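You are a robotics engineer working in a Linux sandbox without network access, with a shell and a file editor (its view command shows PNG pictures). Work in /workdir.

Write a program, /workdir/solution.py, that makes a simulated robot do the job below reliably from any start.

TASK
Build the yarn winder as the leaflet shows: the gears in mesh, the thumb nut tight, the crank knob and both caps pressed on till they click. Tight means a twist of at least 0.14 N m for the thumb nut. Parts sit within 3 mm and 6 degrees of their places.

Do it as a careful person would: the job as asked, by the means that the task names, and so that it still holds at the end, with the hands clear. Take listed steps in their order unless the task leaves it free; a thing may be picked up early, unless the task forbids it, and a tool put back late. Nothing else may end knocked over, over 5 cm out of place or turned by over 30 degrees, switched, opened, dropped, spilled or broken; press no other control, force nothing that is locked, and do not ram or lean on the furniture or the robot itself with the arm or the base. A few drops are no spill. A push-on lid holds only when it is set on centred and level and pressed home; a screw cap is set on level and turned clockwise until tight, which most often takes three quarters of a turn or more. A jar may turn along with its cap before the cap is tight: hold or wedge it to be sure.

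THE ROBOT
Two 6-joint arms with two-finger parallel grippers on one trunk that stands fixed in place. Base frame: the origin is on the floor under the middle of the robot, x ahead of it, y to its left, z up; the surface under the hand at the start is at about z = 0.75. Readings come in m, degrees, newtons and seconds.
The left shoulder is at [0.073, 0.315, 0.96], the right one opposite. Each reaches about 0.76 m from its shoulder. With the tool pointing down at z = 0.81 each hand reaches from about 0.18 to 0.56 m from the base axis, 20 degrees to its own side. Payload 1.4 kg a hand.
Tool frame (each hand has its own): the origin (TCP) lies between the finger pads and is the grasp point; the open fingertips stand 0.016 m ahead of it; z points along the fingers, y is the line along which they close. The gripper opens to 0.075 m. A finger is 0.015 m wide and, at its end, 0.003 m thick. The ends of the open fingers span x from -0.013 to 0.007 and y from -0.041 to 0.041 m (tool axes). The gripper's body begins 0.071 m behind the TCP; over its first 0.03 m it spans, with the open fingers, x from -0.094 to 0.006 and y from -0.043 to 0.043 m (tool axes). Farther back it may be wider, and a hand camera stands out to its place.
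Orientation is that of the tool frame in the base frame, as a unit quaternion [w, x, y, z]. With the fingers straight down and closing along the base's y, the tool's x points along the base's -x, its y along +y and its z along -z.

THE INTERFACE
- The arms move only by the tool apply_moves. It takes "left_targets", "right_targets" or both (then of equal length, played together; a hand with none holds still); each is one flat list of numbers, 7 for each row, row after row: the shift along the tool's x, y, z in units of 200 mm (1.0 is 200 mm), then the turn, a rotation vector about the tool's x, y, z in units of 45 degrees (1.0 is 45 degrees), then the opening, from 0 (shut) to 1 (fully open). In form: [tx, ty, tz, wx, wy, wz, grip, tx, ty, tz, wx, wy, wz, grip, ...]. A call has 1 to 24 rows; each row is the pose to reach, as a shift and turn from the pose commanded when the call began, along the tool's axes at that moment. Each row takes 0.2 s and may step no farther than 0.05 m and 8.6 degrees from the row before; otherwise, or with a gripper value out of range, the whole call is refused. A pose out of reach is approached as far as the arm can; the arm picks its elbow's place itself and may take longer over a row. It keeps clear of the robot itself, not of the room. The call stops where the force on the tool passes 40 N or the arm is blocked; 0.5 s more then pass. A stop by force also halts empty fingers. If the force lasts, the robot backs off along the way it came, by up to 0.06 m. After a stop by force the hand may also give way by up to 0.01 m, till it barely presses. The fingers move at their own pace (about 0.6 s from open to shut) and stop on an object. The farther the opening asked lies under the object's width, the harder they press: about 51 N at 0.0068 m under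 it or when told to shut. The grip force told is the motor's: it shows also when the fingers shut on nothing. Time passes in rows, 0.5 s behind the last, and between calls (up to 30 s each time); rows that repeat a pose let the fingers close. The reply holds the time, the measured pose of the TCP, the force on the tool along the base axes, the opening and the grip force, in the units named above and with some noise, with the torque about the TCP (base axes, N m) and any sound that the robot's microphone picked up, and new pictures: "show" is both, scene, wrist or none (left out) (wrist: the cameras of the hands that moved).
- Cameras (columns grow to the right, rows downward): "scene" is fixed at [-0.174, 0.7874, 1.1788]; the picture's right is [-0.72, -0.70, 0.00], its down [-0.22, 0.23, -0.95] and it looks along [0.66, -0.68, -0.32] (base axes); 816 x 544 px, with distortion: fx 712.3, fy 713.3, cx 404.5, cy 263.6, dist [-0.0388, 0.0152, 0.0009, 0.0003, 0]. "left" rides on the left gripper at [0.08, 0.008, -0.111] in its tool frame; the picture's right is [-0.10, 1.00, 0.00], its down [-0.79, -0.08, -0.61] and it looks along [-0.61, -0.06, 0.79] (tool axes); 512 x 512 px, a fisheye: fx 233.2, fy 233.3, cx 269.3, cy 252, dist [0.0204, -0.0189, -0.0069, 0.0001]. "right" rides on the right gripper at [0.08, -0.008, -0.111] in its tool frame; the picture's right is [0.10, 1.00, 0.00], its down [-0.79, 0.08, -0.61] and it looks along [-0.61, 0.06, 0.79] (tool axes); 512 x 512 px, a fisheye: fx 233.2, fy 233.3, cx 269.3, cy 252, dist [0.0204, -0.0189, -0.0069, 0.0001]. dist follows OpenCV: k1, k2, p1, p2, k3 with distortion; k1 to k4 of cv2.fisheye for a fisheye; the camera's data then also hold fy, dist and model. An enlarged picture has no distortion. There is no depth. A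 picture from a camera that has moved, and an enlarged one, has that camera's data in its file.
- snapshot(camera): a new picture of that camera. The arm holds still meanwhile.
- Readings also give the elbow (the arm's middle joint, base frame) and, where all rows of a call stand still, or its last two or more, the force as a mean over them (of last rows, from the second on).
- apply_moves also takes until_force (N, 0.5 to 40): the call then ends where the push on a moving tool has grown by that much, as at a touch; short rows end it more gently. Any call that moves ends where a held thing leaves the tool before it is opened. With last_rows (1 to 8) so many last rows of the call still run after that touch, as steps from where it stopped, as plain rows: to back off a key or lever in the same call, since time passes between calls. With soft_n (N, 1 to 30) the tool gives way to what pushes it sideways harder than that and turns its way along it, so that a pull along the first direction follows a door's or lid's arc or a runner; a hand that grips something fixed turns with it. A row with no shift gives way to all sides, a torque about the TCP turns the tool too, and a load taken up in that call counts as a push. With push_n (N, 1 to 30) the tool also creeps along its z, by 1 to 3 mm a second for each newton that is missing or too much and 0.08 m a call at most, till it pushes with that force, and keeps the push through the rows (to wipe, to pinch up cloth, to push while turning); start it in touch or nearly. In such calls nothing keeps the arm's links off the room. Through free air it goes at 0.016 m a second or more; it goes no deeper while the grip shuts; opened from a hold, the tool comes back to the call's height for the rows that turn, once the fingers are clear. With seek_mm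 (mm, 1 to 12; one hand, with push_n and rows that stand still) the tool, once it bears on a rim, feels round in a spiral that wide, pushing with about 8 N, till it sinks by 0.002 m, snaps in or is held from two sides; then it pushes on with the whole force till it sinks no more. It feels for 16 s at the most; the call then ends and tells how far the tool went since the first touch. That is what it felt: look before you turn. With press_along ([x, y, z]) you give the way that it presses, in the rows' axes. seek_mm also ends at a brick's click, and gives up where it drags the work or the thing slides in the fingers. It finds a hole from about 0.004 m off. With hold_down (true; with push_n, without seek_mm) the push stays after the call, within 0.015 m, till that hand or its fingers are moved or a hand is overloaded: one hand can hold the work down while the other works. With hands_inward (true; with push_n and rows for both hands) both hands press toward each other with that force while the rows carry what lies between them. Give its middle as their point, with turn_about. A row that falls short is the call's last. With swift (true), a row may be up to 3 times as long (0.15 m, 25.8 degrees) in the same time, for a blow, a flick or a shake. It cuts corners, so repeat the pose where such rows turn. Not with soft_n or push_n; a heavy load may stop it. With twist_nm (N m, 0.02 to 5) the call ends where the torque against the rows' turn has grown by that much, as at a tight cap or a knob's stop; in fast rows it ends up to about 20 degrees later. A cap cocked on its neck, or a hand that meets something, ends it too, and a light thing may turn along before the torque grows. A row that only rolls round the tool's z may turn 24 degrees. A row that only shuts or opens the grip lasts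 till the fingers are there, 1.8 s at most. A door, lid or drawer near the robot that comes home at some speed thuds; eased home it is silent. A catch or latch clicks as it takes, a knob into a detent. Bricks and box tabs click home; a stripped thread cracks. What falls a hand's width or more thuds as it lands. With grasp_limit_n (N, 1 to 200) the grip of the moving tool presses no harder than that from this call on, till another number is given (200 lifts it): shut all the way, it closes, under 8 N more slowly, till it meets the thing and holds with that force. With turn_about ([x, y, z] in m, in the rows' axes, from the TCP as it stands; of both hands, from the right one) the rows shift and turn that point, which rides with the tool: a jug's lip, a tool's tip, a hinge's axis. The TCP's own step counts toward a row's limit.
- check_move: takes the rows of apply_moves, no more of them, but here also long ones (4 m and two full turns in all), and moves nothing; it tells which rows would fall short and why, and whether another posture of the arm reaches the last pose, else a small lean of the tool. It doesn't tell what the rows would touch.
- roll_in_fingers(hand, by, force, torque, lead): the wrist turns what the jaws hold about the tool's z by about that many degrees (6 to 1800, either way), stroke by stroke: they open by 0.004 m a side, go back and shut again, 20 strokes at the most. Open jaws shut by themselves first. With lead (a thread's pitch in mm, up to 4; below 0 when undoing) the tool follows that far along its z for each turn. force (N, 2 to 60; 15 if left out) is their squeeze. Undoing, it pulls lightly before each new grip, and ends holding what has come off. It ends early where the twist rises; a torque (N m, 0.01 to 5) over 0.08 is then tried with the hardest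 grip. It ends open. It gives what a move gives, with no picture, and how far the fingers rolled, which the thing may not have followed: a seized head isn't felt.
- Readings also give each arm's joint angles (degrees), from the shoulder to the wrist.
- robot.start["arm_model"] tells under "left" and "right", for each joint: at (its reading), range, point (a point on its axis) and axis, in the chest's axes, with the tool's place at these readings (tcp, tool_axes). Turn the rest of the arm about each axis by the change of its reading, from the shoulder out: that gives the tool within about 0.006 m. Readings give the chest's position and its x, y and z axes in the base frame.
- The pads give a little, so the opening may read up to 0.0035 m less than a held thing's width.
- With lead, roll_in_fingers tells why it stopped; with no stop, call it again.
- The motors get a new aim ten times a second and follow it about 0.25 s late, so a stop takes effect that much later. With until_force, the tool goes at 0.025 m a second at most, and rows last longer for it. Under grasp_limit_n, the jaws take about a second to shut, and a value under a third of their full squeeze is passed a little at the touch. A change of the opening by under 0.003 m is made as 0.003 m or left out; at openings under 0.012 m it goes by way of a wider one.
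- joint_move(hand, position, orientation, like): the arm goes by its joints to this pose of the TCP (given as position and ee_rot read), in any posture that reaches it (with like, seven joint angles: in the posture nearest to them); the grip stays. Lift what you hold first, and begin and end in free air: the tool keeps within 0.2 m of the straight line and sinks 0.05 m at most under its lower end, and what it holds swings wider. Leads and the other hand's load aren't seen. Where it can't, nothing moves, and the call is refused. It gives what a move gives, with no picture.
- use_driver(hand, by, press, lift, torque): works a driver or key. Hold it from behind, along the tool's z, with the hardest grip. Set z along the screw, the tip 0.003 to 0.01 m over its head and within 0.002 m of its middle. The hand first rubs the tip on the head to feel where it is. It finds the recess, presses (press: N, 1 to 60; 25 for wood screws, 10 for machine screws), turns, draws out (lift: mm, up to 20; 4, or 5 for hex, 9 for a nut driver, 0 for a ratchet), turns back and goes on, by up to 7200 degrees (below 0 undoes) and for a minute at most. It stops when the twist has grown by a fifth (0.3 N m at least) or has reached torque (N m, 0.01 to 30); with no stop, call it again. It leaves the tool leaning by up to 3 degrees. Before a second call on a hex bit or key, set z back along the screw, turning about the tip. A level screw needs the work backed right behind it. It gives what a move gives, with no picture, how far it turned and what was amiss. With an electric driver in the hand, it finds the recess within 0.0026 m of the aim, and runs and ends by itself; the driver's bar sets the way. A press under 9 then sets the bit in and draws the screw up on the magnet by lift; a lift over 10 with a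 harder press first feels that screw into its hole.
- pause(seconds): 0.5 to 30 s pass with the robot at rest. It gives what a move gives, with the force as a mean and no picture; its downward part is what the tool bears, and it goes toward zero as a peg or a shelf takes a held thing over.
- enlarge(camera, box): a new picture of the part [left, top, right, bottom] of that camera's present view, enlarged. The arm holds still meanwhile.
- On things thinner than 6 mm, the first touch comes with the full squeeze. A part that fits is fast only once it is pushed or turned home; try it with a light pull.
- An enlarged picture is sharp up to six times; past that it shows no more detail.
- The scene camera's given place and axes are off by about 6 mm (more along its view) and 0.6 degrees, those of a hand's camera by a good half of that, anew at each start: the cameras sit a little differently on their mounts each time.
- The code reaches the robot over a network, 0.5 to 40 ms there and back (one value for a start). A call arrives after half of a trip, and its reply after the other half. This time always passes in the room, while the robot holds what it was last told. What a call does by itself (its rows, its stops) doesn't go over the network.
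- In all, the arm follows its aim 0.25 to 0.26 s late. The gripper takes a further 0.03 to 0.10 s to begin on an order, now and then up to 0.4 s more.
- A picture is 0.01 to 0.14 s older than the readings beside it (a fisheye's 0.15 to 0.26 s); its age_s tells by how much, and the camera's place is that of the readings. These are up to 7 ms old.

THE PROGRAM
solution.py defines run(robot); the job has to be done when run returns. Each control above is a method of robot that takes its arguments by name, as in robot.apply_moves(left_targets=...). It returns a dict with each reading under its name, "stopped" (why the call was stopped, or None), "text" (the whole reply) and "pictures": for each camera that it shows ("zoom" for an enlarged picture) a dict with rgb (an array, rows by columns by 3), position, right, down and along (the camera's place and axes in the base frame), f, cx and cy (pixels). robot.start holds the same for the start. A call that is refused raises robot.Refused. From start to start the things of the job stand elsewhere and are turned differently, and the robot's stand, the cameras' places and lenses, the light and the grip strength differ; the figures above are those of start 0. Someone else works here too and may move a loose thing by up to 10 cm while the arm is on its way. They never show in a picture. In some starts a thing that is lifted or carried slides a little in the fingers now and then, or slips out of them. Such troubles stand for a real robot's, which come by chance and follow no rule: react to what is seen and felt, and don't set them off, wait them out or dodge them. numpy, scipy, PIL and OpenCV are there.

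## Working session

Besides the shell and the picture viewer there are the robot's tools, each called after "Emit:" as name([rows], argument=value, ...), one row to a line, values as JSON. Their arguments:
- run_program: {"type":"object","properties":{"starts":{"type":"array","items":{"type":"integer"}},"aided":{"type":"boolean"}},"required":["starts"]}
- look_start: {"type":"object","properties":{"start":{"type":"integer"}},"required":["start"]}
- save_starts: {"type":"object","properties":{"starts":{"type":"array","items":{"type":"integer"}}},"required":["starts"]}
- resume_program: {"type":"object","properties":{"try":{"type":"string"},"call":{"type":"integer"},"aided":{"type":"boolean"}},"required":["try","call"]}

Start 0 reads:
time: 0.0
left_position: [0.1972, 0.5173, 0.9749]
left_ee_rot: [-0.008, -0.003, 1.0, 0.006]
left_wrist_force: [0.2, 1.1, -0.9]
left_ft_torque: [-0.01, 0.02, 0.01]
left_opening: 0.075
left_gripper_force: 0.1
left_joint angles: [-49.5, 2.5, 0.0, 103.4, 74.2, 91.1, -49.2]
left_elbow: [0.0801, 0.3239, 1.2238]
right_position: [0.3005, -0.3916, 0.9949]
right_ee_rot: [-0.004, 0.0, 1.0, -0.003]
right_wrist_force: [0.0, -0.5, -0.5]
right_ft_torque: [-0.01, 0.01, 0.01]
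right_opening: 0.075
right_gripper_force: 0.1
right_joint angles: [-17.5, 6.2, 0.0, 94.7, 79.4, 90.5, -17.5]
right_elbow: [0.1058, -0.315, 1.2221]
chest position: [0.0001, 0.0001, 0.9599]
chest axes: [[1.0, 0.0, 0.0], [0.0, 1.0, 0.0], [0.0, 0.0, 1.0]]
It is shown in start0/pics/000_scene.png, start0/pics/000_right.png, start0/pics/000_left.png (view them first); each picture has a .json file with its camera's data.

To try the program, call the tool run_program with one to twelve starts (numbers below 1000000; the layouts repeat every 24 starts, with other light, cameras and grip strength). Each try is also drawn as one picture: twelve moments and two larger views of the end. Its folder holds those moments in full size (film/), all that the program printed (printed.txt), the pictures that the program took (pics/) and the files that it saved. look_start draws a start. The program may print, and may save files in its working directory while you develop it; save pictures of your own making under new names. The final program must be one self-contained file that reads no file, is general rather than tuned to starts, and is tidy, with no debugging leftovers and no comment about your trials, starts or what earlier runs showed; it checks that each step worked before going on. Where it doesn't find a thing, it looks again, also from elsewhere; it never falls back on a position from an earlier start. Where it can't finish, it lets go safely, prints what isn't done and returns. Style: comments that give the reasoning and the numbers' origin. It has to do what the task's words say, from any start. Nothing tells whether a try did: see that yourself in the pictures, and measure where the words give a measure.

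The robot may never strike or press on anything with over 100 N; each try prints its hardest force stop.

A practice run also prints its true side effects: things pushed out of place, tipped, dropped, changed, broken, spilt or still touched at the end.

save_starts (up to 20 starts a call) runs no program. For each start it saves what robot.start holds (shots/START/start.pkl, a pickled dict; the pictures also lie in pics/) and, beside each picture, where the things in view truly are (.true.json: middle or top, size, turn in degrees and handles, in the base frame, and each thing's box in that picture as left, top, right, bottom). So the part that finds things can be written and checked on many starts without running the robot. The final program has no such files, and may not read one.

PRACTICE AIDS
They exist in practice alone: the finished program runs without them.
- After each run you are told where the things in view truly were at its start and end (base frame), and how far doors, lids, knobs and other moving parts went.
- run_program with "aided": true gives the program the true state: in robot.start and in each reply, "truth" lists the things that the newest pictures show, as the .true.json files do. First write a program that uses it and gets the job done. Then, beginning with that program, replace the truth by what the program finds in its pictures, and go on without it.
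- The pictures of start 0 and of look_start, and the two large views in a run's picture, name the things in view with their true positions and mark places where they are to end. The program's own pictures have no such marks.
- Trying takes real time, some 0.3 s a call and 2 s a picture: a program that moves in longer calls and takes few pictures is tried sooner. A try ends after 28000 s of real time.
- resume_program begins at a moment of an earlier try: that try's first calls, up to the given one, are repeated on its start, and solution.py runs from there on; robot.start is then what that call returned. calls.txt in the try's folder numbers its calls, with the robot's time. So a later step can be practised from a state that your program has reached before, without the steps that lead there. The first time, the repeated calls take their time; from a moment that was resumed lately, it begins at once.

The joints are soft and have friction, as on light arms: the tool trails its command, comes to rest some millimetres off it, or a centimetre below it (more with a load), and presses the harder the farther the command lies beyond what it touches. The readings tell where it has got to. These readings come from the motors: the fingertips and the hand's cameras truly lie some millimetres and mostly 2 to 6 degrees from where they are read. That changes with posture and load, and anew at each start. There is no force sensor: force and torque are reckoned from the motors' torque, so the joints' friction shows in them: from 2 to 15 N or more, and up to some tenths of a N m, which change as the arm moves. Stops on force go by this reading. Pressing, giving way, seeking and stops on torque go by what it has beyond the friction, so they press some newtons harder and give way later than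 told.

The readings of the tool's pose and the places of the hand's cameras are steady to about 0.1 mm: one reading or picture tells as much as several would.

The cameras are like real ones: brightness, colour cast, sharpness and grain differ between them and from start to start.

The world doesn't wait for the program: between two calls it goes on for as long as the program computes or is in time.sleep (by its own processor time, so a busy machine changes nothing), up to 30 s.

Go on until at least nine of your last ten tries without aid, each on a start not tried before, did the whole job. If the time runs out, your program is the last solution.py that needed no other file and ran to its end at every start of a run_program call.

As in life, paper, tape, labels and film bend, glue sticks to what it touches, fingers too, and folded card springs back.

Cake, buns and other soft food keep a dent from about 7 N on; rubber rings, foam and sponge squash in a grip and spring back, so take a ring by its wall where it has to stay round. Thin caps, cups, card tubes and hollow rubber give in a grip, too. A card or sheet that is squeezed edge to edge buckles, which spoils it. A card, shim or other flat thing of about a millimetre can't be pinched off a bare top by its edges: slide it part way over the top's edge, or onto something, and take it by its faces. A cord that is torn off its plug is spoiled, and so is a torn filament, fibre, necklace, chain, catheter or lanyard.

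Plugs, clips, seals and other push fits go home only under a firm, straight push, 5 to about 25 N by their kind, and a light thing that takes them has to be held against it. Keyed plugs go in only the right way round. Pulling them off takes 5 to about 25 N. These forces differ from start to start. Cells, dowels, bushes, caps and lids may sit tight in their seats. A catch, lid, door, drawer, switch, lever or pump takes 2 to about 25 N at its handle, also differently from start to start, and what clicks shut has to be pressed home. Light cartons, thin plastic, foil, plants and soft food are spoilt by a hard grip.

```bash
cd /workdir; ls -laR . | head -50; cat start0/pics/*.json; nproc; python3 -V
```

```text
.:
total 16
drwxr-xr-x  4 agent agent 4096 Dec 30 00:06 .
drwxr-xr-x 22 root  root  4096 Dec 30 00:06 ..
drwxr-xr-x  2 agent agent 4096 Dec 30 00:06 pics
drwxr-xr-x  3 agent agent 4096 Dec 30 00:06 start0

./pics:
total 8
drwxr-xr-x 2 agent agent 4096 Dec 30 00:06 .
drwxr-xr-x 4 agent agent 4096 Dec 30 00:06 ..

./start0:
total 12
drwxr-xr-x 3 agent agent 4096 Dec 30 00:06 .
drwxr-xr-x 4 agent agent 4096 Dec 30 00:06 ..
drwxr-xr-x 2 agent agent 4096 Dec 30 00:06 pics

./start0/pics:
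total 1248
drwxr-xr-x 2 agent agent   4096 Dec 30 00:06 .
drwxr-xr-x 3 agent agent   4096 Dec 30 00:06 ..
-rw-r--r-- 1 agent agent    275 Jan  1  1970 000_left.json
-rw-r--r-- 1 agent agent 362163 Jan  1  1970 000_left.png
-rw-r--r-- 1 agent agent    276 Jan  1  1970 000_right.json
-rw-r--r-- 1 agent agent 311439 Jan  1  1970 000_right.png
-rw-r--r-- 1 agent agent    274 Jan  1  1970 000_scene.json
-rw-r--r-- 1 agent agent 577463 Jan  1  1970 000_scene.png
{"position": [0.1195, 0.523, 1.0874], "right": [0.0922, 0.9956, 0.0105], "down": [0.7969, -0.0801, 0.5987], "along": [0.5971, -0.0468, -0.8008], "f": 233.2, "cx": 269.3, "cy": 252.0, "fy": 233.3, "dist": [0.0204, -0.0189, -0.0069, 0.0001], "model": "fisheye", "age_s": 0.175}{"position": [0.2208, -0.3991, 1.1066], "right": [-0.0979, 0.9952, -0.0051], "down": [0.7922, 0.081, 0.6048], "along": [0.6024, 0.0553, -0.7964], "f": 233.2, "cx": 269.3, "cy": 252.0, "fy": 233.3, "dist": [0.0204, -0.0189, -0.0069, 0.0001], "model": "fisheye", "age_s": 0.169}{"position": [-0.174, 0.7874, 1.1788], "right": [-0.7177, -0.6964, 0.0], "down": [-0.2222, 0.2289, -0.9477], "along": [0.66, -0.6802, -0.319], "f": 712.3, "cx": 404.5, "cy": 263.6, "fy": 713.3, "dist": [-0.0388, 0.0152, 0.0009, 0.0003, 0], "model": "radial", "age_s": 0.098}2
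Python 3.13.15
```

View /workdir/start0/pics/000_scene.png

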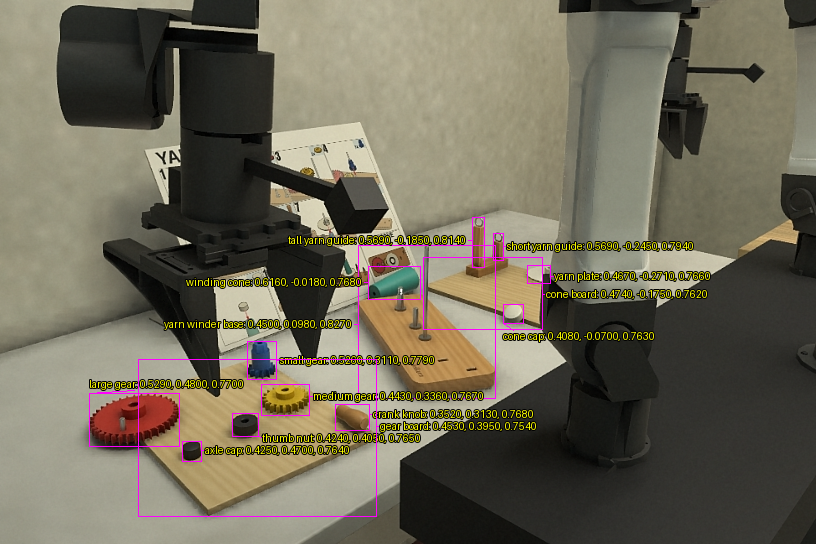

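View /workdir/start0/pics/000_right.png

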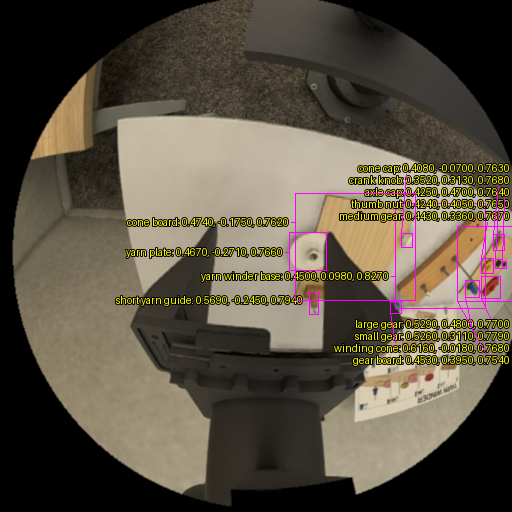

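View /workdir/start0/pics/000_left.png

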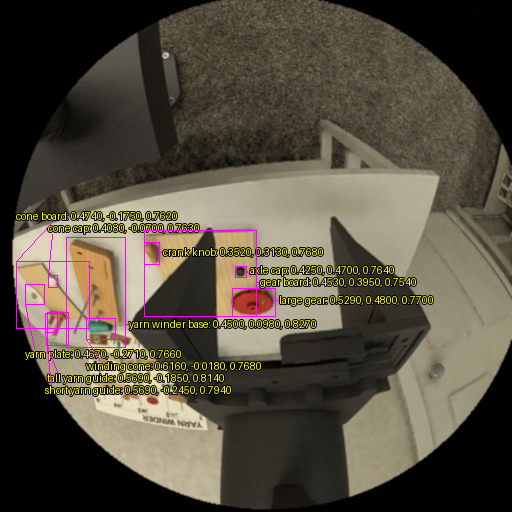

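Emit:
save_starts(starts=[0,1,2,3,4,5,6,7,8,9,10,11])

```text
shots/0: start.pkl, pics/000_scene.true.json, pics/000_right.true.json, pics/000_left.true.json
shots/1: start.pkl, pics/000_scene.true.json, pics/000_right.true.json, pics/000_left.true.json
shots/2: start.pkl, pics/000_scene.true.json, pics/000_right.true.json, pics/000_left.true.json
shots/3: start.pkl, pics/000_scene.true.json, pics/000_right.true.json, pics/000_left.true.json
shots/4: start.pkl, pics/000_scene.true.json, pics/000_right.true.json, pics/000_left.true.json
shots/5: start.pkl, pics/000_scene.true.json, pics/000_right.true.json, pics/000_left.true.json
shots/6: start.pkl, pics/000_scene.true.json, pics/000_right.true.json, pics/000_left.true.json
shots/7: start.pkl, pics/000_scene.true.json, pics/000_right.true.json, pics/000_left.true.json
shots/8: start.pkl, pics/000_scene.true.json, pics/000_right.true.json, pics/000_left.true.json
shots/9: start.pkl, pics/000_scene.true.json, pics/000_right.true.json, pics/000_left.true.json
shots/10: start.pkl, pics/000_scene.true.json, pics/000_right.true.json, pics/000_left.true.json
shots/11: start.pkl, pics/000_scene.true.json, pics/000_right.true.json, pics/000_left.true.json
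```

Emit:
save_starts(starts=[12,13,14,15,16,17,18,19,20,21,22,23])

```text
shots/12: start.pkl, pics/000_scene.true.json, pics/000_right.true.json, pics/000_left.true.json
shots/13: start.pkl, pics/000_scene.true.json, pics/000_right.true.json, pics/000_left.true.json
shots/14: start.pkl, pics/000_scene.true.json, pics/000_right.true.json, pics/000_left.true.json
shots/15: start.pkl, pics/000_scene.true.json, pics/000_right.true.json, pics/000_left.true.json
shots/16: start.pkl, pics/000_scene.true.json, pics/000_right.true.json, pics/000_left.true.json
shots/17: start.pkl, pics/000_scene.true.json, pics/000_right.true.json, pics/000_left.true.json
shots/18: start.pkl, pics/000_scene.true.json, pics/000_right.true.json, pics/000_left.true.json
shots/19: start.pkl, pics/000_scene.true.json, pics/000_right.true.json, pics/000_left.true.json
shots/20: start.pkl, pics/000_scene.true.json, pics/000_right.true.json, pics/000_left.true.json
shots/21: start.pkl, pics/000_scene.true.json, pics/000_right.true.json, pics/000_left.true.json
shots/22: start.pkl, pics/000_scene.true.json, pics/000_right.true.json, pics/000_left.true.json
shots/23: start.pkl, pics/000_scene.true.json, pics/000_right.true.json, pics/000_left.true.json
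```

```bash
cd /workdir; ls -R shots/0; cat shots/0/pics/000_scene.true.json; echo; python3 -c "
import pickle
s=pickle.load(open('shots/0/start.pkl','rb'))
for k,v in s.items():
    if k=='pictures':
        for c,p in v.items(): print(c,{a:(b if a!='rgb' else b.shape) for a,b in p.items()})
    else: print(k,':',v)
"; pip list 2>/dev/null; free -g
```

```text
shots/0:
pics
start.pkl

shots/0/pics:
000_left.json
000_left.png
000_left.true.json
000_right.json
000_right.png
000_right.true.json
000_scene.json
000_scene.png
000_scene.true.json
{"time_s": 0.0, "things": [{"name": "yarn winder base", "centre": [0.45, 0.098, 0.827], "size": [0.29, 0.11, 0.154], "yaw": 152.0, "tilt": 0, "foot_top_z": [0.75, 0.904], "box": [358, 245, 495, 398]}, {"name": "large gear", "centre": [0.529, 0.48, 0.77], "size": [0.094, 0.094, 0.024], "yaw": 134.0, "tilt": 0, "foot_top_z": [0.758, 0.782], "box": [89, 393, 179, 446]}, {"name": "medium gear", "centre": [0.443, 0.336, 0.767], "size": [0.054, 0.054, 0.018], "yaw": -95.0, "tilt": 0, "foot_top_z": [0.758, 0.776], "box": [261, 384, 309, 415]}, {"name": "small gear", "centre": [0.526, 0.311, 0.779], "size": [0.034, 0.034, 0.042], "yaw": 89.0, "tilt": 0, "foot_top_z": [0.758, 0.8], "box": [247, 341, 276, 379]}, {"name": "yarn plate", "centre": [0.467, -0.271, 0.766], "size": [0.09, 0.09, 0.016], "yaw": -132.0, "tilt": 0, "foot_top_z": [0.758, 0.774], "box": [527, 265, 550, 283]}, {"name": "winding cone", "centre": [0.616, -0.018, 0.768], "size": [0.042, 0.042, 0.085], "yaw": -1.0, "tilt": 94, "foot_top_z": [0.741, 0.794], "box": [368, 266, 420, 299]}, {"name": "tall yarn guide", "centre": [0.569, -0.185, 0.814], "size": [0.012, 0.019, 0.104], "yaw": -90.0, "tilt": 0, "foot_top_z": [0.762, 0.866], "box": [472, 217, 484, 267]}, {"name": "short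 yarn guide", "centre": [0.569, -0.245, 0.794], "size": [0.012, 0.019, 0.064], "yaw": -90.0, "tilt": 0, "foot_top_z": [0.762, 0.826], "box": [493, 233, 503, 260]}, {"name": "thumb nut", "centre": [0.424, 0.405, 0.765], "size": [0.028, 0.028, 0.014], "yaw": 128.0, "tilt": 0, "foot_top_z": [0.758, 0.772], "box": [232, 413, 258, 436]}, {"name": "axle cap", "centre": [0.425, 0.47, 0.764], "size": [0.018, 0.018, 0.013], "yaw": -125.0, "tilt": 0, "foot_top_z": [0.758, 0.771], "box": [182, 441, 201, 461]}, {"name": "crank knob", "centre": [0.352, 0.313, 0.768], "size": [0.02, 0.02, 0.043], "yaw": -5.0, "tilt": 86, "foot_top_z": [0.756, 0.779], "box": [335, 404, 369, 430]}, {"name": "cone cap", "centre": [0.408, -0.07, 0.763], "size": [0.028, 0.028, 0.013], "yaw": -102.0, "tilt": 33, "foot_top_z": [0.749, 0.777], "box": [503, 304, 523, 323]}, {"name": "cone board", "centre": [0.474, -0.175, 0.762], "size": [0.2, 0.25, 0.024], "yaw": -90.0, "tilt": 0, "foot_top_z": [0.75, 0.774], "box": [423, 257, 542, 329]}, {"name": "gear board", "centre": [0.453, 0.395, 0.754], "size": [0.2, 0.25, 0.008], "yaw": -95.0, "tilt": 0, "foot_top_z": [0.75, 0.758], "box": [138, 359, 376, 516]}]}
stopped : None
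text : time: 0.0
left_position: [0.1972, 0.5173, 0.9749]
left_ee_rot: [-0.008, -0.003, 1.0, 0.006]
left_wrist_force: [0.2, 1.1, -0.9]
left_ft_torque: [-0.01, 0.02, 0.01]
left_opening: 0.075
left_gripper_force: 0.1
left_joint angles: [-49.5, 2.5, 0.0, 103.4, 74.2, 91.1, -49.2]
left_elbow: [0.0801, 0.3239, 1.2238]
right_position: [0.3005, -0.3916, 0.9949]
right_ee_rot: [-0.004, 0.0, 1.0, -0.003]
right_wrist_force: [0.0, -0.5, -0.5]
right_ft_torque: [-0.01, 0.01, 0.01]
right_opening: 0.075
right_gripper_force: 0.1
right_joint angles: [-17.5, 6.2, 0.0, 94.7, 79.4, 90.5, -17.5]
right_elbow: [0.1058, -0.315, 1.2221]
chest position: [0.0001, 0.0001, 0.9599]
chest axes: [[1.0, 0.0, 0.0], [0.0, 1.0, 0.0], [0.0, 0.0, 1.0]]
time : 0.0
left_position : [0.1972, 0.5173, 0.9749]
left_ee_rot : [-0.008, -0.003, 1.0, 0.006]
left_wrist_force : [0.2, 1.1, -0.9]
left_ft_torque : [-0.01, 0.02, 0.01]
left_opening : 0.075
left_gripper_force : 0.1
left_joint angles : [-49.5, 2.5, 0.0, 103.4, 74.2, 91.1, -49.2]
left_elbow : [0.0801, 0.3239, 1.2238]
right_position : [0.3005, -0.3916, 0.9949]
right_ee_rot : [-0.004, 0.0, 1.0, -0.003]
right_wrist_force : [0.0, -0.5, -0.5]
right_ft_torque : [-0.01, 0.01, 0.01]
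right_opening : 0.075
right_gripper_force : 0.1
right_joint angles : [-17.5, 6.2, 0.0, 94.7, 79.4, 90.5, -17.5]
right_elbow : [0.1058, -0.315, 1.2221]
chest position : [0.0001, 0.0001, 0.9599]
chest axes : [[1.0, 0.0, 0.0], [0.0, 1.0, 0.0], [0.0, 0.0, 1.0]]
scene {'position': array([-0.174 ,  0.7874,  1.1788]), 'right': array([-0.7177, -0.6964,  0.    ]), 'down': array([-0.2222,  0.2289, -0.9477]), 'along': array([ 0.66  , -0.6802, -0.319 ]), 'f': 712.3, 'cx': 404.5, 'cy': 263.6, 'fy': 713.3, 'dist': array([-0.0388,  0.0152,  0.0009,  0.0003,  0.    ]), 'model': 'radial', 'age_s': 0.098, 'rgb': (544, 816, 3)}
right {'position': array([ 0.2208, -0.3991,  1.1066]), 'right': array([-0.0979,  0.9952, -0.0051]), 'down': array([0.7922, 0.081 , 0.6048]), 'along': array([ 0.6024,  0.0553, -0.7964]), 'f': 233.2, 'cx': 269.3, 'cy': 252.0, 'fy': 233.3, 'dist': array([ 0.0204, -0.0189, -0.0069,  0.0001]), 'model': 'fisheye', 'age_s': 0.169, 'rgb': (512, 512, 3)}
left {'position': array([0.1195, 0.523 , 1.0874]), 'right': array([0.0922, 0.9956, 0.0105]), 'down': array([ 0.7969, -0.0801,  0.5987]), 'along': array([ 0.5971, -0.0468, -0.8008]), 'f': 233.2, 'cx': 269.3, 'cy': 252.0, 'fy': 233.3, 'dist': array([ 0.0204, -0.0189, -0.0069,  0.0001]), 'model': 'fisheye', 'age_s': 0.175, 'rgb': (512, 512, 3)}
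arm_model : {'left': {'at': [-49.53, 2.47, 0.0, 103.39, 74.22, 91.14, -49.24], 'range': [[-148.0, 173.0], [-88.0, 118.0], [0.0, 0.0], [2.0, 175.0], [-88.0, 88.0], [2.0, 178.0], [-118.0, 118.0]], 'point': [[0.06, 0.3, -0.0409], [0.073, 0.3152, 0.0], [0.073, 0.3152, 0.0], [0.0804, 0.3238, 0.2638], [0.244, 0.5156, 0.2545], [0.2696, 0.5456, 0.1805], [0.2433, 0.516, 0.1452]], 'axis': [[0.0, 0.0, -1.0], [-0.7607, 0.6491, 0.0], [0.0, 0.0, 0.0], [-0.7607, 0.6491, 0.0], [-0.7607, 0.6491, 0.0], [0.6491, 0.7607, -0.0014], [0.0161, -0.0118, 0.9998]], 'slides': [False, False, False, False, False, False, False], 'tcp': [0.1972, 0.5173, 0.015], 'tool_axes': [[-0.9999, -0.005, 0.016], [-0.0048, 0.9999, 0.0119], [-0.0161, 0.0118, -0.9998]]}, 'right': {'at': [-17.54, 6.19, 0.0, 94.75, 79.44, 90.48, -17.54], 'range': [[-148.0, 173.0], [-88.0, 118.0], [0.0, 0.0], [2.0, 175.0], [-88.0, 88.0], [2.0, 178.0], [-118.0, 118.0]], 'point': [[0.06, -0.3, -0.0409], [0.0791, -0.306, 0.0], [0.0791, -0.306, 0.0], [0.1062, -0.3146, 0.2625], [0.3465, -0.3905, 0.2749], [0.3836, -0.4023, 0.2006], [0.3457, -0.3906, 0.1656]], 'axis': [[0.0, 0.0, 1.0], [0.3014, 0.9535, 0.0], [0.0, 0.0, 0.0], [0.3014, 0.9535, 0.0], [0.3014, 0.9535, 0.0], [-0.9535, 0.3014, 0.0067], [-0.0089, -0.0059, -0.9999]], 'slides': [False, False, False, False, False, False, False], 'tcp': [0.3005, -0.3914, 0.035], 'tool_axes': [[-1.0, 0.0, 0.0089], [0.0, 1.0, -0.006], [-0.0089, -0.0059, -0.9999]]}}
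               total        used        free      shared  buff/cache   available
Mem:               3           0           3           0           0           3
Swap:              0           0           0
```

```bash
cd /workdir; cat > lst.py <<'E'
import json,glob,pickle
for s in range(24):
    d={}
    for c in ['scene','left','right']:
        for t in json.load(open(f'shots/{s}/pics/000_{c}.true.json'))['things']:
            d[t['name']]=t
    st=pickle.load(open(f'shots/{s}/start.pkl','rb'))
    print('==',s,st['left_position'],st['right_position'],st['pictures']['scene']['position'])
    for n in sorted(d):
        t=d[n]; print('   ',n,t['centre'],t['size'],t['yaw'],t['tilt'],t['foot_top_z'])
E
python3 lst.py | head -130
python3 - <<'E'
from PIL import Image
for k in range(2):
    im=Image.new('RGB',(816*2,544*3))
    for i in range(6):
        im.paste(Image.open(f'/workdir/shots/{k*6+i}/pics/000_scene.png'),((i%2)*816,(i//2)*544))
    im.save(f'/workdir/m{k}.png')
E
```

```text
== 0 [0.1972, 0.5173, 0.9749] [0.3005, -0.3916, 0.9949] [-0.174   0.7874  1.1788]
    axle cap [0.425, 0.47, 0.764] [0.018, 0.018, 0.013] -125.0 0 [0.758, 0.771]
    cone board [0.474, -0.175, 0.762] [0.2, 0.25, 0.024] -90.0 0 [0.75, 0.774]
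    cone cap [0.408, -0.07, 0.763] [0.028, 0.028, 0.013] -102.0 33 [0.749, 0.777]
    crank knob [0.352, 0.313, 0.768] [0.02, 0.02, 0.043] -5.0 86 [0.756, 0.779]
    gear board [0.453, 0.395, 0.754] [0.2, 0.25, 0.008] -95.0 0 [0.75, 0.758]
    large gear [0.529, 0.48, 0.77] [0.094, 0.094, 0.024] 134.0 0 [0.758, 0.782]
    medium gear [0.443, 0.336, 0.767] [0.054, 0.054, 0.018] -95.0 0 [0.758, 0.776]
    short yarn guide [0.569, -0.245, 0.794] [0.012, 0.019, 0.064] -90.0 0 [0.762, 0.826]
    small gear [0.526, 0.311, 0.779] [0.034, 0.034, 0.042] 89.0 0 [0.758, 0.8]
    tall yarn guide [0.569, -0.185, 0.814] [0.012, 0.019, 0.104] -90.0 0 [0.762, 0.866]
    thumb nut [0.424, 0.405, 0.765] [0.028, 0.028, 0.014] 128.0 0 [0.758, 0.772]
    winding cone [0.616, -0.018, 0.768] [0.042, 0.042, 0.085] -1.0 94 [0.741, 0.794]
    yarn plate [0.467, -0.271, 0.766] [0.09, 0.09, 0.016] -132.0 0 [0.758, 0.774]
    yarn winder base [0.45, 0.098, 0.827] [0.29, 0.11, 0.154] 152.0 0 [0.75, 0.904]
== 1 [0.3109, 0.1314, 0.9747] [0.2763, -0.4431, 1.0212] [0.055  0.1284 2.1424]
    axle cap [0.357, 0.335, 0.764] [0.018, 0.018, 0.013] 44.0 0 [0.758, 0.771]
    cone board [0.475, -0.3, 0.762] [0.2, 0.25, 0.024] -98.0 0 [0.75, 0.774]
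    cone cap [0.385, -0.237, 0.764] [0.028, 0.028, 0.013] -103.0 0 [0.758, 0.771]
    crank knob [0.356, 0.242, 0.768] [0.02, 0.02, 0.043] 8.0 86 [0.756, 0.779]
    gear board [0.455, 0.295, 0.754] [0.2, 0.25, 0.008] -90.0 0 [0.75, 0.758]
    large gear [0.548, 0.327, 0.77] [0.094, 0.094, 0.024] -38.0 0 [0.758, 0.782]
    medium gear [0.347, 0.173, 0.763] [0.054, 0.054, 0.018] -112.0 10 [0.749, 0.778]
    short yarn guide [0.559, -0.382, 0.794] [0.012, 0.019, 0.064] -98.0 0 [0.762, 0.826]
    small gear [0.522, 0.209, 0.779] [0.034, 0.034, 0.042] -90.0 0 [0.758, 0.8]
    tall yarn guide [0.567, -0.323, 0.814] [0.012, 0.019, 0.104] -98.0 0 [0.762, 0.866]
    thumb nut [0.442, 0.256, 0.765] [0.028, 0.028, 0.014] 14.0 0 [0.758, 0.772]
    winding cone [0.565, -0.236, 0.8] [0.042, 0.042, 0.085] -58.0 0 [0.758, 0.843]
    yarn plate [0.473, -0.356, 0.766] [0.09, 0.09, 0.016] -20.0 0 [0.758, 0.774]
    yarn winder base [0.471, 0.003, 0.827] [0.29, 0.11, 0.154] -98.0 0 [0.75, 0.904]
== 2 [0.285, 0.2754, 1.0169] [0.2715, -0.0132, 0.9747] [0.1329 0.0151 1.803 ]
    axle cap [0.349, 0.389, 0.764] [0.018, 0.018, 0.013] -80.0 0 [0.758, 0.771]
    cone board [0.384, -0.195, 0.762] [0.2, 0.25, 0.024] -97.0 0 [0.75, 0.774]
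    cone cap [0.273, -0.145, 0.764] [0.028, 0.028, 0.013] 84.0 0 [0.758, 0.771]
    crank knob [0.39, 0.281, 0.768] [0.02, 0.02, 0.043] -152.0 86 [0.756, 0.779]
    gear board [0.405, 0.345, 0.754] [0.2, 0.25, 0.008] -90.0 0 [0.75, 0.758]
    large gear [0.471, 0.421, 0.77] [0.094, 0.094, 0.024] -150.0 0 [0.758, 0.782]
    medium gear [0.291, 0.382, 0.767] [0.054, 0.054, 0.018] -88.0 0 [0.758, 0.776]
    short yarn guide [0.47, -0.276, 0.794] [0.012, 0.019, 0.064] -97.0 0 [0.762, 0.826]
    small gear [0.49, 0.28, 0.779] [0.034, 0.034, 0.042] -90.0 0 [0.758, 0.8]
    tall yarn guide [0.477, -0.217, 0.814] [0.012, 0.019, 0.104] -97.0 0 [0.762, 0.866]
    thumb nut [0.312, 0.46, 0.757] [0.028, 0.028, 0.014] 104.0 0 [0.75, 0.764]
    winding cone [0.477, -0.167, 0.8] [0.042, 0.042, 0.085] -168.0 0 [0.758, 0.843]
    yarn plate [0.377, -0.259, 0.766] [0.09, 0.09, 0.016] -49.0 0 [0.758, 0.774]
    yarn winder base [0.363, 0.124, 0.827] [0.29, 0.11, 0.154] -158.0 0 [0.75, 0.904]
    yarn winder leaflet [0.662, -0.018, 0.883] [0.42, 0.193, 0.265] -88.0 0 [0.75, 1.015]
== 3 [0.258, 0.4688, 0.9732] [0.2636, -0.4568, 0.9925] [0.1999 0.027  1.8632]
    axle cap [0.439, 0.284, 0.764] [0.018, 0.018, 0.013] -9.0 0 [0.758, 0.771]
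    cone board [0.507, -0.316, 0.762] [0.2, 0.25, 0.024] -90.0 0 [0.75, 0.774]
    cone cap [0.55, -0.323, 0.764] [0.028, 0.028, 0.013] -158.0 0 [0.758, 0.771]
    crank knob [0.393, 0.286, 0.768] [0.02, 0.02, 0.043] 40.0 86 [0.756, 0.779]
    gear board [0.505, 0.245, 0.754] [0.2, 0.25, 0.008] -90.0 0 [0.75, 0.758]
    large gear [0.567, 0.285, 0.77] [0.094, 0.094, 0.024] -90.0 0 [0.758, 0.782]
    medium gear [0.493, 0.164, 0.767] [0.054, 0.054, 0.018] -87.0 0 [0.758, 0.776]
    short yarn guide [0.602, -0.386, 0.794] [0.012, 0.019, 0.064] -90.0 0 [0.762, 0.826]
    small gear [0.427, 0.173, 0.779] [0.034, 0.034, 0.042] 89.0 0 [0.758, 0.8]
    tall yarn guide [0.602, -0.326, 0.814] [0.012, 0.019, 0.104] -90.0 0 [0.762, 0.866]
    thumb nut [0.419, 0.336, 0.765] [0.028, 0.028, 0.014] 3.0 0 [0.758, 0.772]
    winding cone [0.592, -0.26, 0.8] [0.042, 0.042, 0.085] -36.0 0 [0.758, 0.843]
    yarn plate [0.439, -0.412, 0.766] [0.09, 0.09, 0.016] 43.0 0 [0.758, 0.774]
    yarn winder base [0.506, -0.036, 0.827] [0.29, 0.11, 0.154] -53.0 0 [0.75, 0.904]
== 4 [0.2875, 0.4248, 0.9725] [0.3255, -0.224, 1.0023] [ 0.1662 -0.0357  1.8706]
    axle cap [0.465, 0.255, 0.76] [0.018, 0.018, 0.013] -70.0 33 [0.749, 0.772]
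    cone board [0.476, -0.417, 0.762] [0.2, 0.25, 0.024] -94.0 0 [0.75, 0.774]
    cone cap [0.454, -0.321, 0.764] [0.028, 0.028, 0.013] -81.0 0 [0.758, 0.771]
    crank knob [0.464, 0.034, 0.763] [0.02, 0.02, 0.043] -136.0 102 [0.745, 0.781]
    gear board [0.538, 0.148, 0.754] [0.2, 0.25, 0.008] -89.0 0 [0.75, 0.758]
    large gear [0.571, 0.183, 0.77] [0.094, 0.094, 0.024] 173.0 0 [0.758, 0.782]
    medium gear [0.534, 0.088, 0.767] [0.054, 0.054, 0.018] -89.0 0 [0.758, 0.776]
    short yarn guide [0.567, -0.493, 0.794] [0.012, 0.019, 0.064] -94.0 0 [0.762, 0.826]
    small gear [0.578, 0.018, 0.771] [0.034, 0.034, 0.042] -158.0 0 [0.75, 0.792]
    tall yarn guide [0.571, -0.433, 0.814] [0.012, 0.019, 0.104] -94.0 0 [0.762, 0.866]
    thumb nut [0.486, 0.2, 0.765] [0.028, 0.028, 0.014] 91.0 0 [0.758, 0.772]
    winding cone [0.647, -0.389, 0.768] [0.042, 0.042, 0.085] 60.0 94 [0.741, 0.794]
    yarn plate [0.415, -0.516, 0.766] [0.09, 0.09, 0.016] -48.0 10 [0.746, 0.785]
    yarn winder base [0.481, -0.157, 0.827] [0.29, 0.11, 0.154] 20.0 0 [0.75, 0.904]
== 5 [0.2865, 0.3306, 0.9742] [0.271, -0.0299, 0.9743] [ 0.0559 -0.7271  1.1605]
    axle cap [0.416, 0.523, 0.756] [0.018, 0.018, 0.013] 133.0 0 [0.75, 0.763]
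    cone board [0.442, -0.202, 0.762] [0.2, 0.25, 0.024] -95.0 0 [0.75, 0.774]
    cone cap [0.342, -0.125, 0.764] [0.028, 0.028, 0.013] 158.0 0 [0.758, 0.771]
    crank knob [0.351, 0.315, 0.768] [0.02, 0.02, 0.043] 180.0 86 [0.756, 0.779]
    gear board [0.455, 0.395, 0.754] [0.2, 0.25, 0.008] -90.0 0 [0.75, 0.758]
    large gear [0.543, 0.45, 0.77] [0.094, 0.094, 0.024] 56.0 0 [0.758, 0.782]
    medium gear [0.342, 0.381, 0.767] [0.054, 0.054, 0.018] 127.0 0 [0.758, 0.776]
    short yarn guide [0.53, -0.28, 0.794] [0.012, 0.019, 0.064] -95.0 0 [0.762, 0.826]
    small gear [0.399, 0.242, 0.771] [0.034, 0.034, 0.042] 45.0 0 [0.75, 0.792]
    tall yarn guide [0.536, -0.221, 0.814] [0.012, 0.019, 0.104] -95.0 0 [0.762, 0.866]
    thumb nut [0.37, 0.502, 0.762] [0.028, 0.028, 0.014] 37.0 40 [0.744, 0.78]
    winding cone [0.548, -0.14, 0.8] [0.042, 0.042, 0.085] 124.0 0 [0.758, 0.843]
    yarn plate [0.349, -0.265, 0.766] [0.09, 0.09, 0.016] -41.0 0 [0.758, 0.774]
    yarn winder base [0.419, 0.144, 0.827] [0.29, 0.11, 0.154] -1.0 0 [0.75, 0.904]
== 6 [0.2698, 0.2907, 1.0287] [0.3015, -0.3881, 0.9694] [ 0.0666 -0.0688  1.8103]
    axle cap [0.307, 0.409, 0.764] [0.018, 0.018, 0.013] 154.0 0 [0.758, 0.771]
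    cone board [0.398, -0.169, 0.762] [0.2, 0.25, 0.024] -104.0 0 [0.75, 0.774]
    cone cap [0.293, -0.104, 0.764] [0.028, 0.028, 0.013] 103.0 0 [0.758, 0.771]
    crank knob [0.327, 0.239, 0.76] [0.02, 0.02, 0.043] 12.0 86 [0.746, 0.773]
    gear board [0.405, 0.395, 0.754] [0.2, 0.25, 0.008] -90.0 0 [0.75, 0.758]
    large gear [0.426, 0.453, 0.77] [0.094, 0.094, 0.024] 169.0 0 [0.758, 0.782]
    medium gear [0.374, 0.307, 0.767] [0.054, 0.054, 0.018] 136.0 0 [0.758, 0.776]
    short yarn guide [0.473, -0.26, 0.794] [0.012, 0.019, 0.064] -104.0 0 [0.762, 0.826]
    small gear [0.49, 0.33, 0.779] [0.034, 0.034, 0.042] -90.0 0 [0.758, 0.8]
    tall yarn guide [0.488, -0.202, 0.814] [0.012, 0.019, 0.104] -104.0 0 [0.762, 0.866]
    thumb nut [0.325, 0.46, 0.765] [0.028, 0.028, 0.014] 90.0 0 [0.758, 0.772]
    winding cone [0.493, -0.103, 0.8] [0.042, 0.042, 0.085] 90.0 0 [0.758, 0.843]
    yarn plate [0.36, -0.209, 0.766] [0.09, 0.09, 0.016] 157.0 0 [0.758, 0.774]
    yarn winder base [0.516, 0.136, 0.827] [0.29, 0.11, 0.154] 91.0 0 [0.75, 0.904]
== 7 [0.2787, 0.1828, 1.0283] [0.2909, -0.4135, 0.9721] [0.2502 0.2618 1.8223]
    axle cap [0.472, 0.343, 0.764] [0.018, 0.018, 0.013] -122.0 0 [0.758, 0.771]
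    cone board [0.501, -0.222, 0.762] [0.2, 0.25, 0.024] -74.0 0 [0.75, 0.774]
    cone cap [0.56, -0.251, 0.764] [0.028, 0.028, 0.013] -90.0 0 [0.758, 0.771]
    crank knob [0.393, 0.263, 0.768] [0.02, 0.02, 0.043] 4.0 86 [0.756, 0.779]
    gear board [0.509, 0.346, 0.754] [0.2, 0.25, 0.008] -92.0 0 [0.75, 0.758]
    large gear [0.554, 0.434, 0.77] [0.094, 0.094, 0.024] -24.0 0 [0.758, 0.782]
    medium gear [0.562, 0.301, 0.767] [0.054, 0.054, 0.018] -96.0 0 [0.758, 0.776]
    short yarn guide [0.612, -0.263, 0.794] [0.012, 0.019, 0.064] -74.0 0 [0.762, 0.826]
    small gear [0.441, 0.277, 0.779] [0.034, 0.034, 0.042] 75.0 0 [0.758, 0.8]
    tall yarn guide [0.595, -0.206, 0.814] [0.012, 0.019, 0.104] -74.0 0 [0.762, 0.866]
    thumb nut [0.416, 0.439, 0.765] [0.028, 0.028, 0.014] -154.0 0 [0.758, 0.772]
    winding cone [0.639, -0.083, 0.768] [0.042, 0.042, 0.085] 136.0 94 [0.739, 0.797]
    yarn plate [0.392, -0.308, 0.766] [0.09, 0.09, 0.016] 4.0 10 [0.748, 0.783]
    yarn winder base [0.466, 0.078, 0.827] [0.29, 0.11, 0.154] 130.0 0 [0.75, 0.904]
== 8 [0.1977, 0.519, 0.9745] [0.3025, -0.3906, 0.9719] [-0.0068 -0.7405  1.2136]
    axle cap [0.357, 0.462, 0.764] [0.018, 0.018, 0.013] 132.0 0 [0.758, 0.771]
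    cone board [0.463, -0.206, 0.762] [0.2, 0.25, 0.024] -84.0 0 [0.75, 0.774]
    cone cap [0.503, -0.227, 0.764] [0.028, 0.028, 0.013] -47.0 0 [0.758, 0.771]
    crank knob [0.368, 0.331, 0.768] [0.02, 0.02, 0.043] 158.0 86 [0.756, 0.779]
    gear board [0.448, 0.41, 0.754] [0.2, 0.25, 0.008] -90.0 0 [0.75, 0.758]
    large gear [0.511, 0.45, 0.77] [0.094, 0.094, 0.024] -90.0 0 [0.758, 0.782]
    medium gear [0.443, 0.35, 0.767] [0.054, 0.054, 0.018] -90.0 0 [0.758, 0.776]
    short yarn guide [0.564, -0.266, 0.794] [0.012, 0.019, 0.064] -84.0 0 [0.762, 0.826]Traceback (most recent call last):
  File "/workdir/lst.py", line 10, in <module>
    t=d[n]; print('   ',n,t['centre'],t['size'],t['yaw'],t['tilt'],t['foot_top_z'])
            ~~~~~^^^^^^^^^^^^^^^^^^^^^^^^^^^^^^^^^^^^^^^^^^^^^^^^^^^^^^^^^^^^^^^^^^
BrokenPipeError: [Errno 32] Broken pipe
```

View /workdir/m0.png

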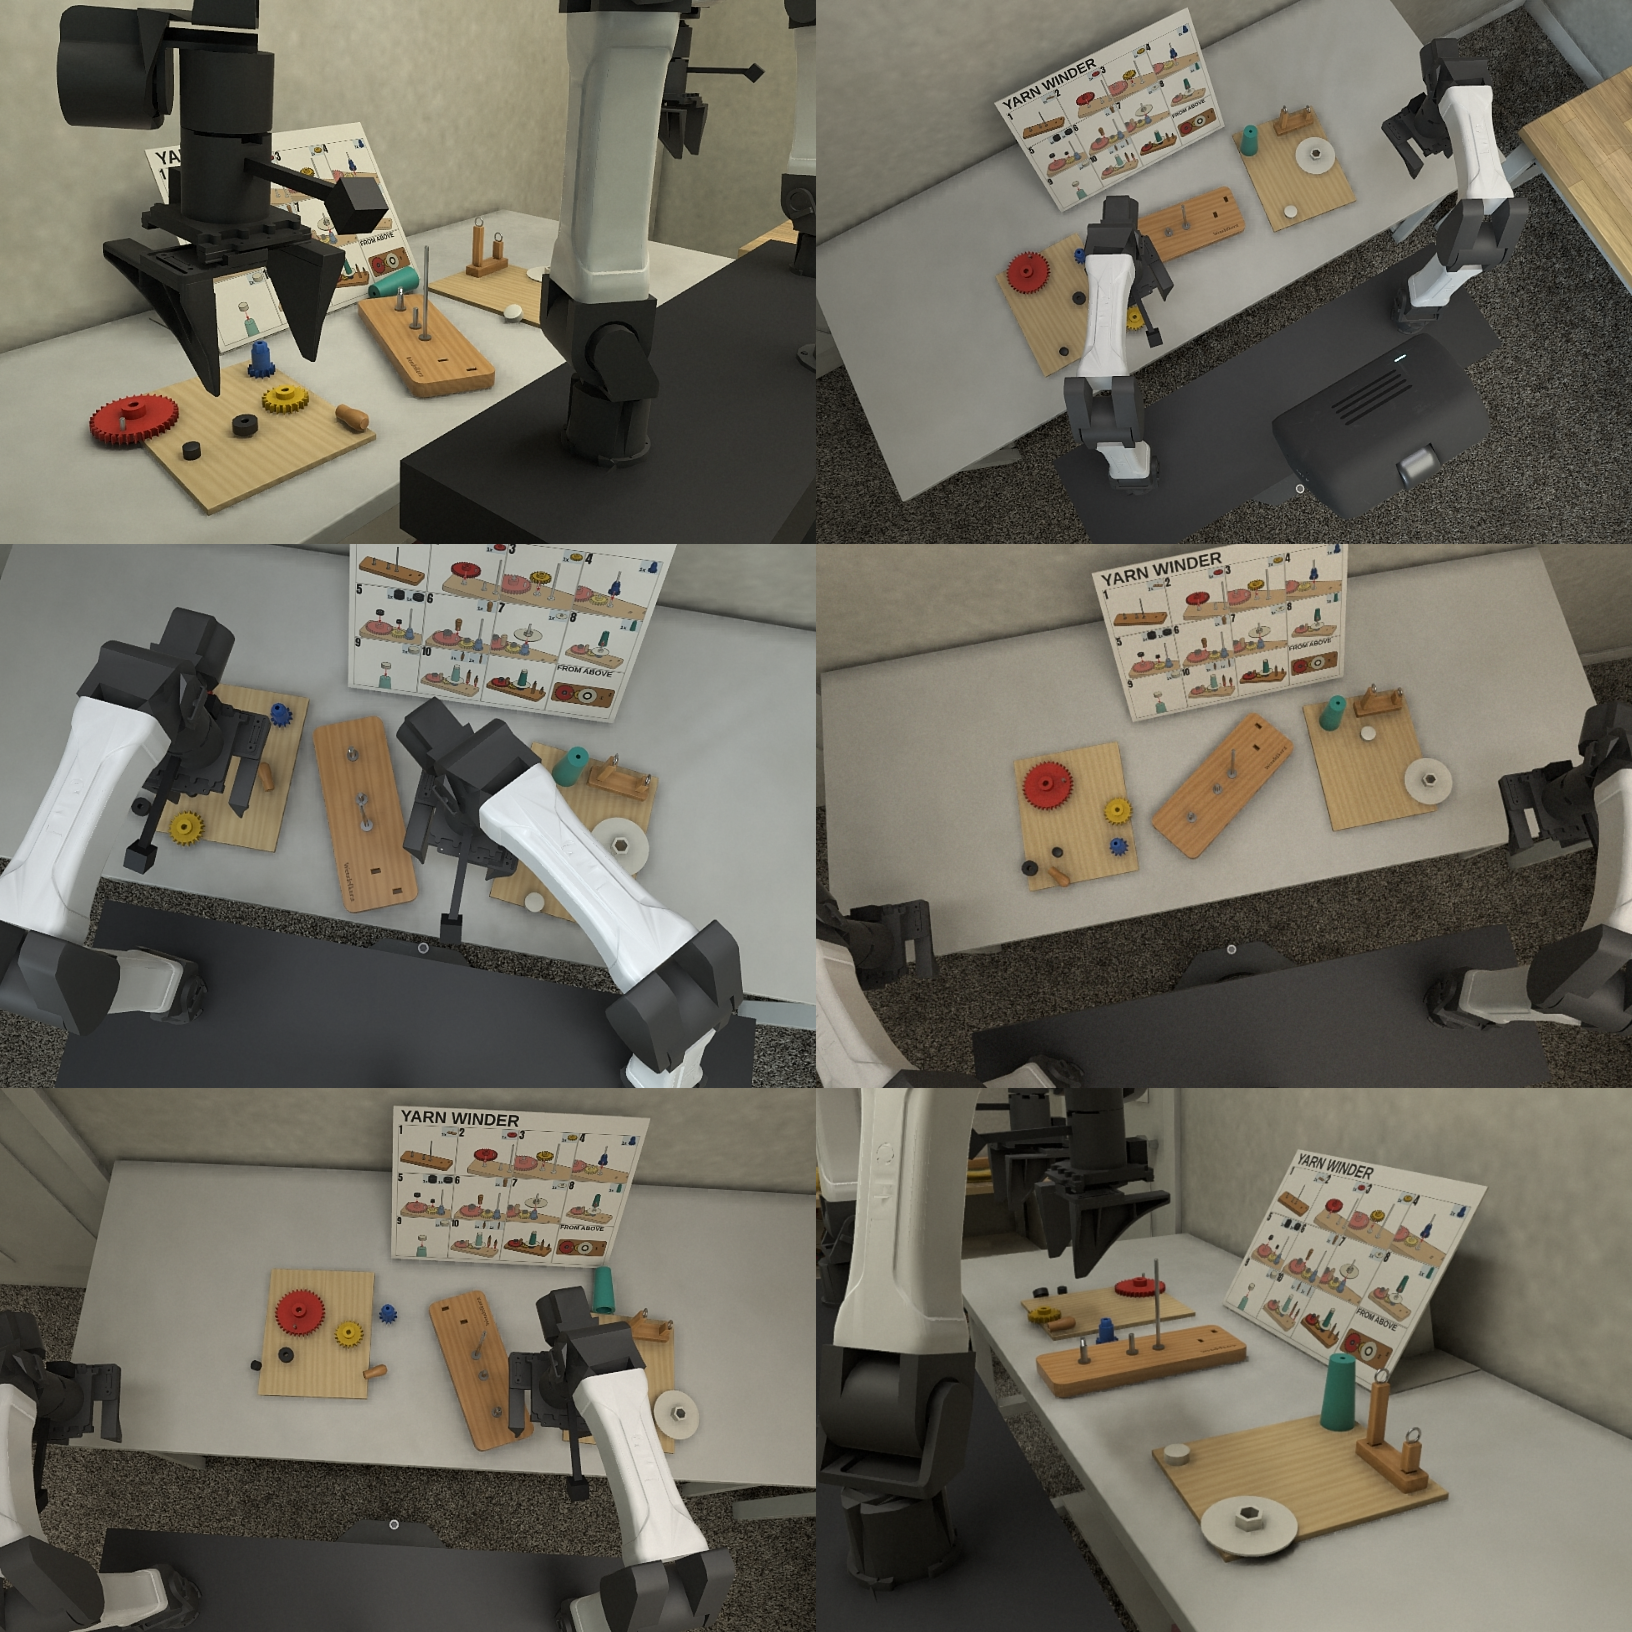

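```bash
cd /workdir; cat > solution.py <<'E'
from PIL import Image
import time
def run(robot):
    boxes=[[385,10,655,190],[390,30,480,90],[450,30,540,90],[505,35,595,95],[560,35,650,95],[385,80,475,140],[445,80,535,140],[500,85,590,145],[555,85,645,145],[385,120,475,180],[440,120,530,180],[490,120,580,180],[540,125,630,185]]
    for i,b in enumerate(boxes):
        r=robot.enlarge(camera='scene',box=b)
        print(r['text'] if i==0 else '', {k:(v if k!='rgb' else v.shape) for k,v in r['pictures']['zoom'].items()})
    print([m for m in dir(robot) if not m.startswith('_')])
E
python3 - <<'E'
import json
for s in range(24):
    d={}
    for c in ['scene','left','right']:
        for t in json.load(open(f'/workdir/shots/{s}/pics/000_{c}.true.json'))['things']:
            d[t['name']]=t
    b=d['yarn winder base']
    print(s,'base',b['centre'][:2],b['yaw'],'|',[(n,t['tilt']) for n,t in d.items() if t['tilt']>2 and not(n=='crank knob' and t['tilt']==86)], 'knob',d.get('crank knob',{}).get('tilt'), len(d))
E
```

```text
0 base [0.45, 0.098] 152.0 | [('winding cone', 94), ('cone cap', 33)] knob 86 14
1 base [0.471, 0.003] -98.0 | [('medium gear', 10)] knob 86 14
2 base [0.363, 0.124] -158.0 | [] knob 86 15
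3 base [0.506, -0.036] -53.0 | [] knob 86 14
4 base [0.481, -0.157] 20.0 | [('yarn plate', 10), ('winding cone', 94), ('axle cap', 33), ('crank knob', 102)] knob 102 14
5 base [0.419, 0.144] -1.0 | [('thumb nut', 40)] knob 86 14
6 base [0.516, 0.136] 91.0 | [] knob 86 14
7 base [0.466, 0.078] 130.0 | [('yarn plate', 10), ('winding cone', 94)] knob 86 14
8 base [0.452, 0.113] 174.0 | [] knob 86 14
9 base [0.452, 0.089] -22.0 | [('winding cone', 94), ('thumb nut', 30)] knob 86 15
10 base [0.517, -0.051] -164.0 | [('medium gear', 10), ('axle cap', 90)] knob 0 14
11 base [0.318, 0.133] -171.0 | [('winding cone', 94)] knob 86 15
12 base [0.453, 0.115] -89.0 | [('medium gear', 10)] knob 86 15
13 base [0.461, -0.05] -107.0 | [('yarn plate', 8), ('winding cone', 94)] knob 0 14
14 base [0.489, 0.036] 153.0 | [('medium gear', 10), ('winding cone', 94)] knob 86 14
15 base [0.488, 0.11] -89.0 | [('large gear', 7), ('yarn plate', 10), ('thumb nut', 41)] knob 0 15
16 base [0.469, -0.063] 147.0 | [('large gear', 8), ('yarn plate', 10)] knob 86 14
17 base [0.485, -0.049] -87.0 | [('large gear', 8), ('winding cone', 94), ('axle cap', 90), ('cone cap', 21)] knob 86 14
18 base [0.491, 0.056] 111.0 | [] knob 86 14
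19 base [0.528, 0.024] -87.0 | [('large gear', 7), ('yarn plate', 6), ('crank knob', 100)] knob 100 14
20 base [0.394, 0.114] -22.0 | [('large gear', 8)] knob 86 15
21 base [0.418, 0.121] 178.0 | [('large gear', 8), ('medium gear', 9), ('winding cone', 94)] knob 0 15
22 base [0.554, -0.005] -93.0 | [('winding cone', 94), ('axle cap', 35)] knob 86 14
23 base [0.492, -0.109] -176.0 | [('axle cap', 180), ('crank knob', 84)] knob 84 14
```

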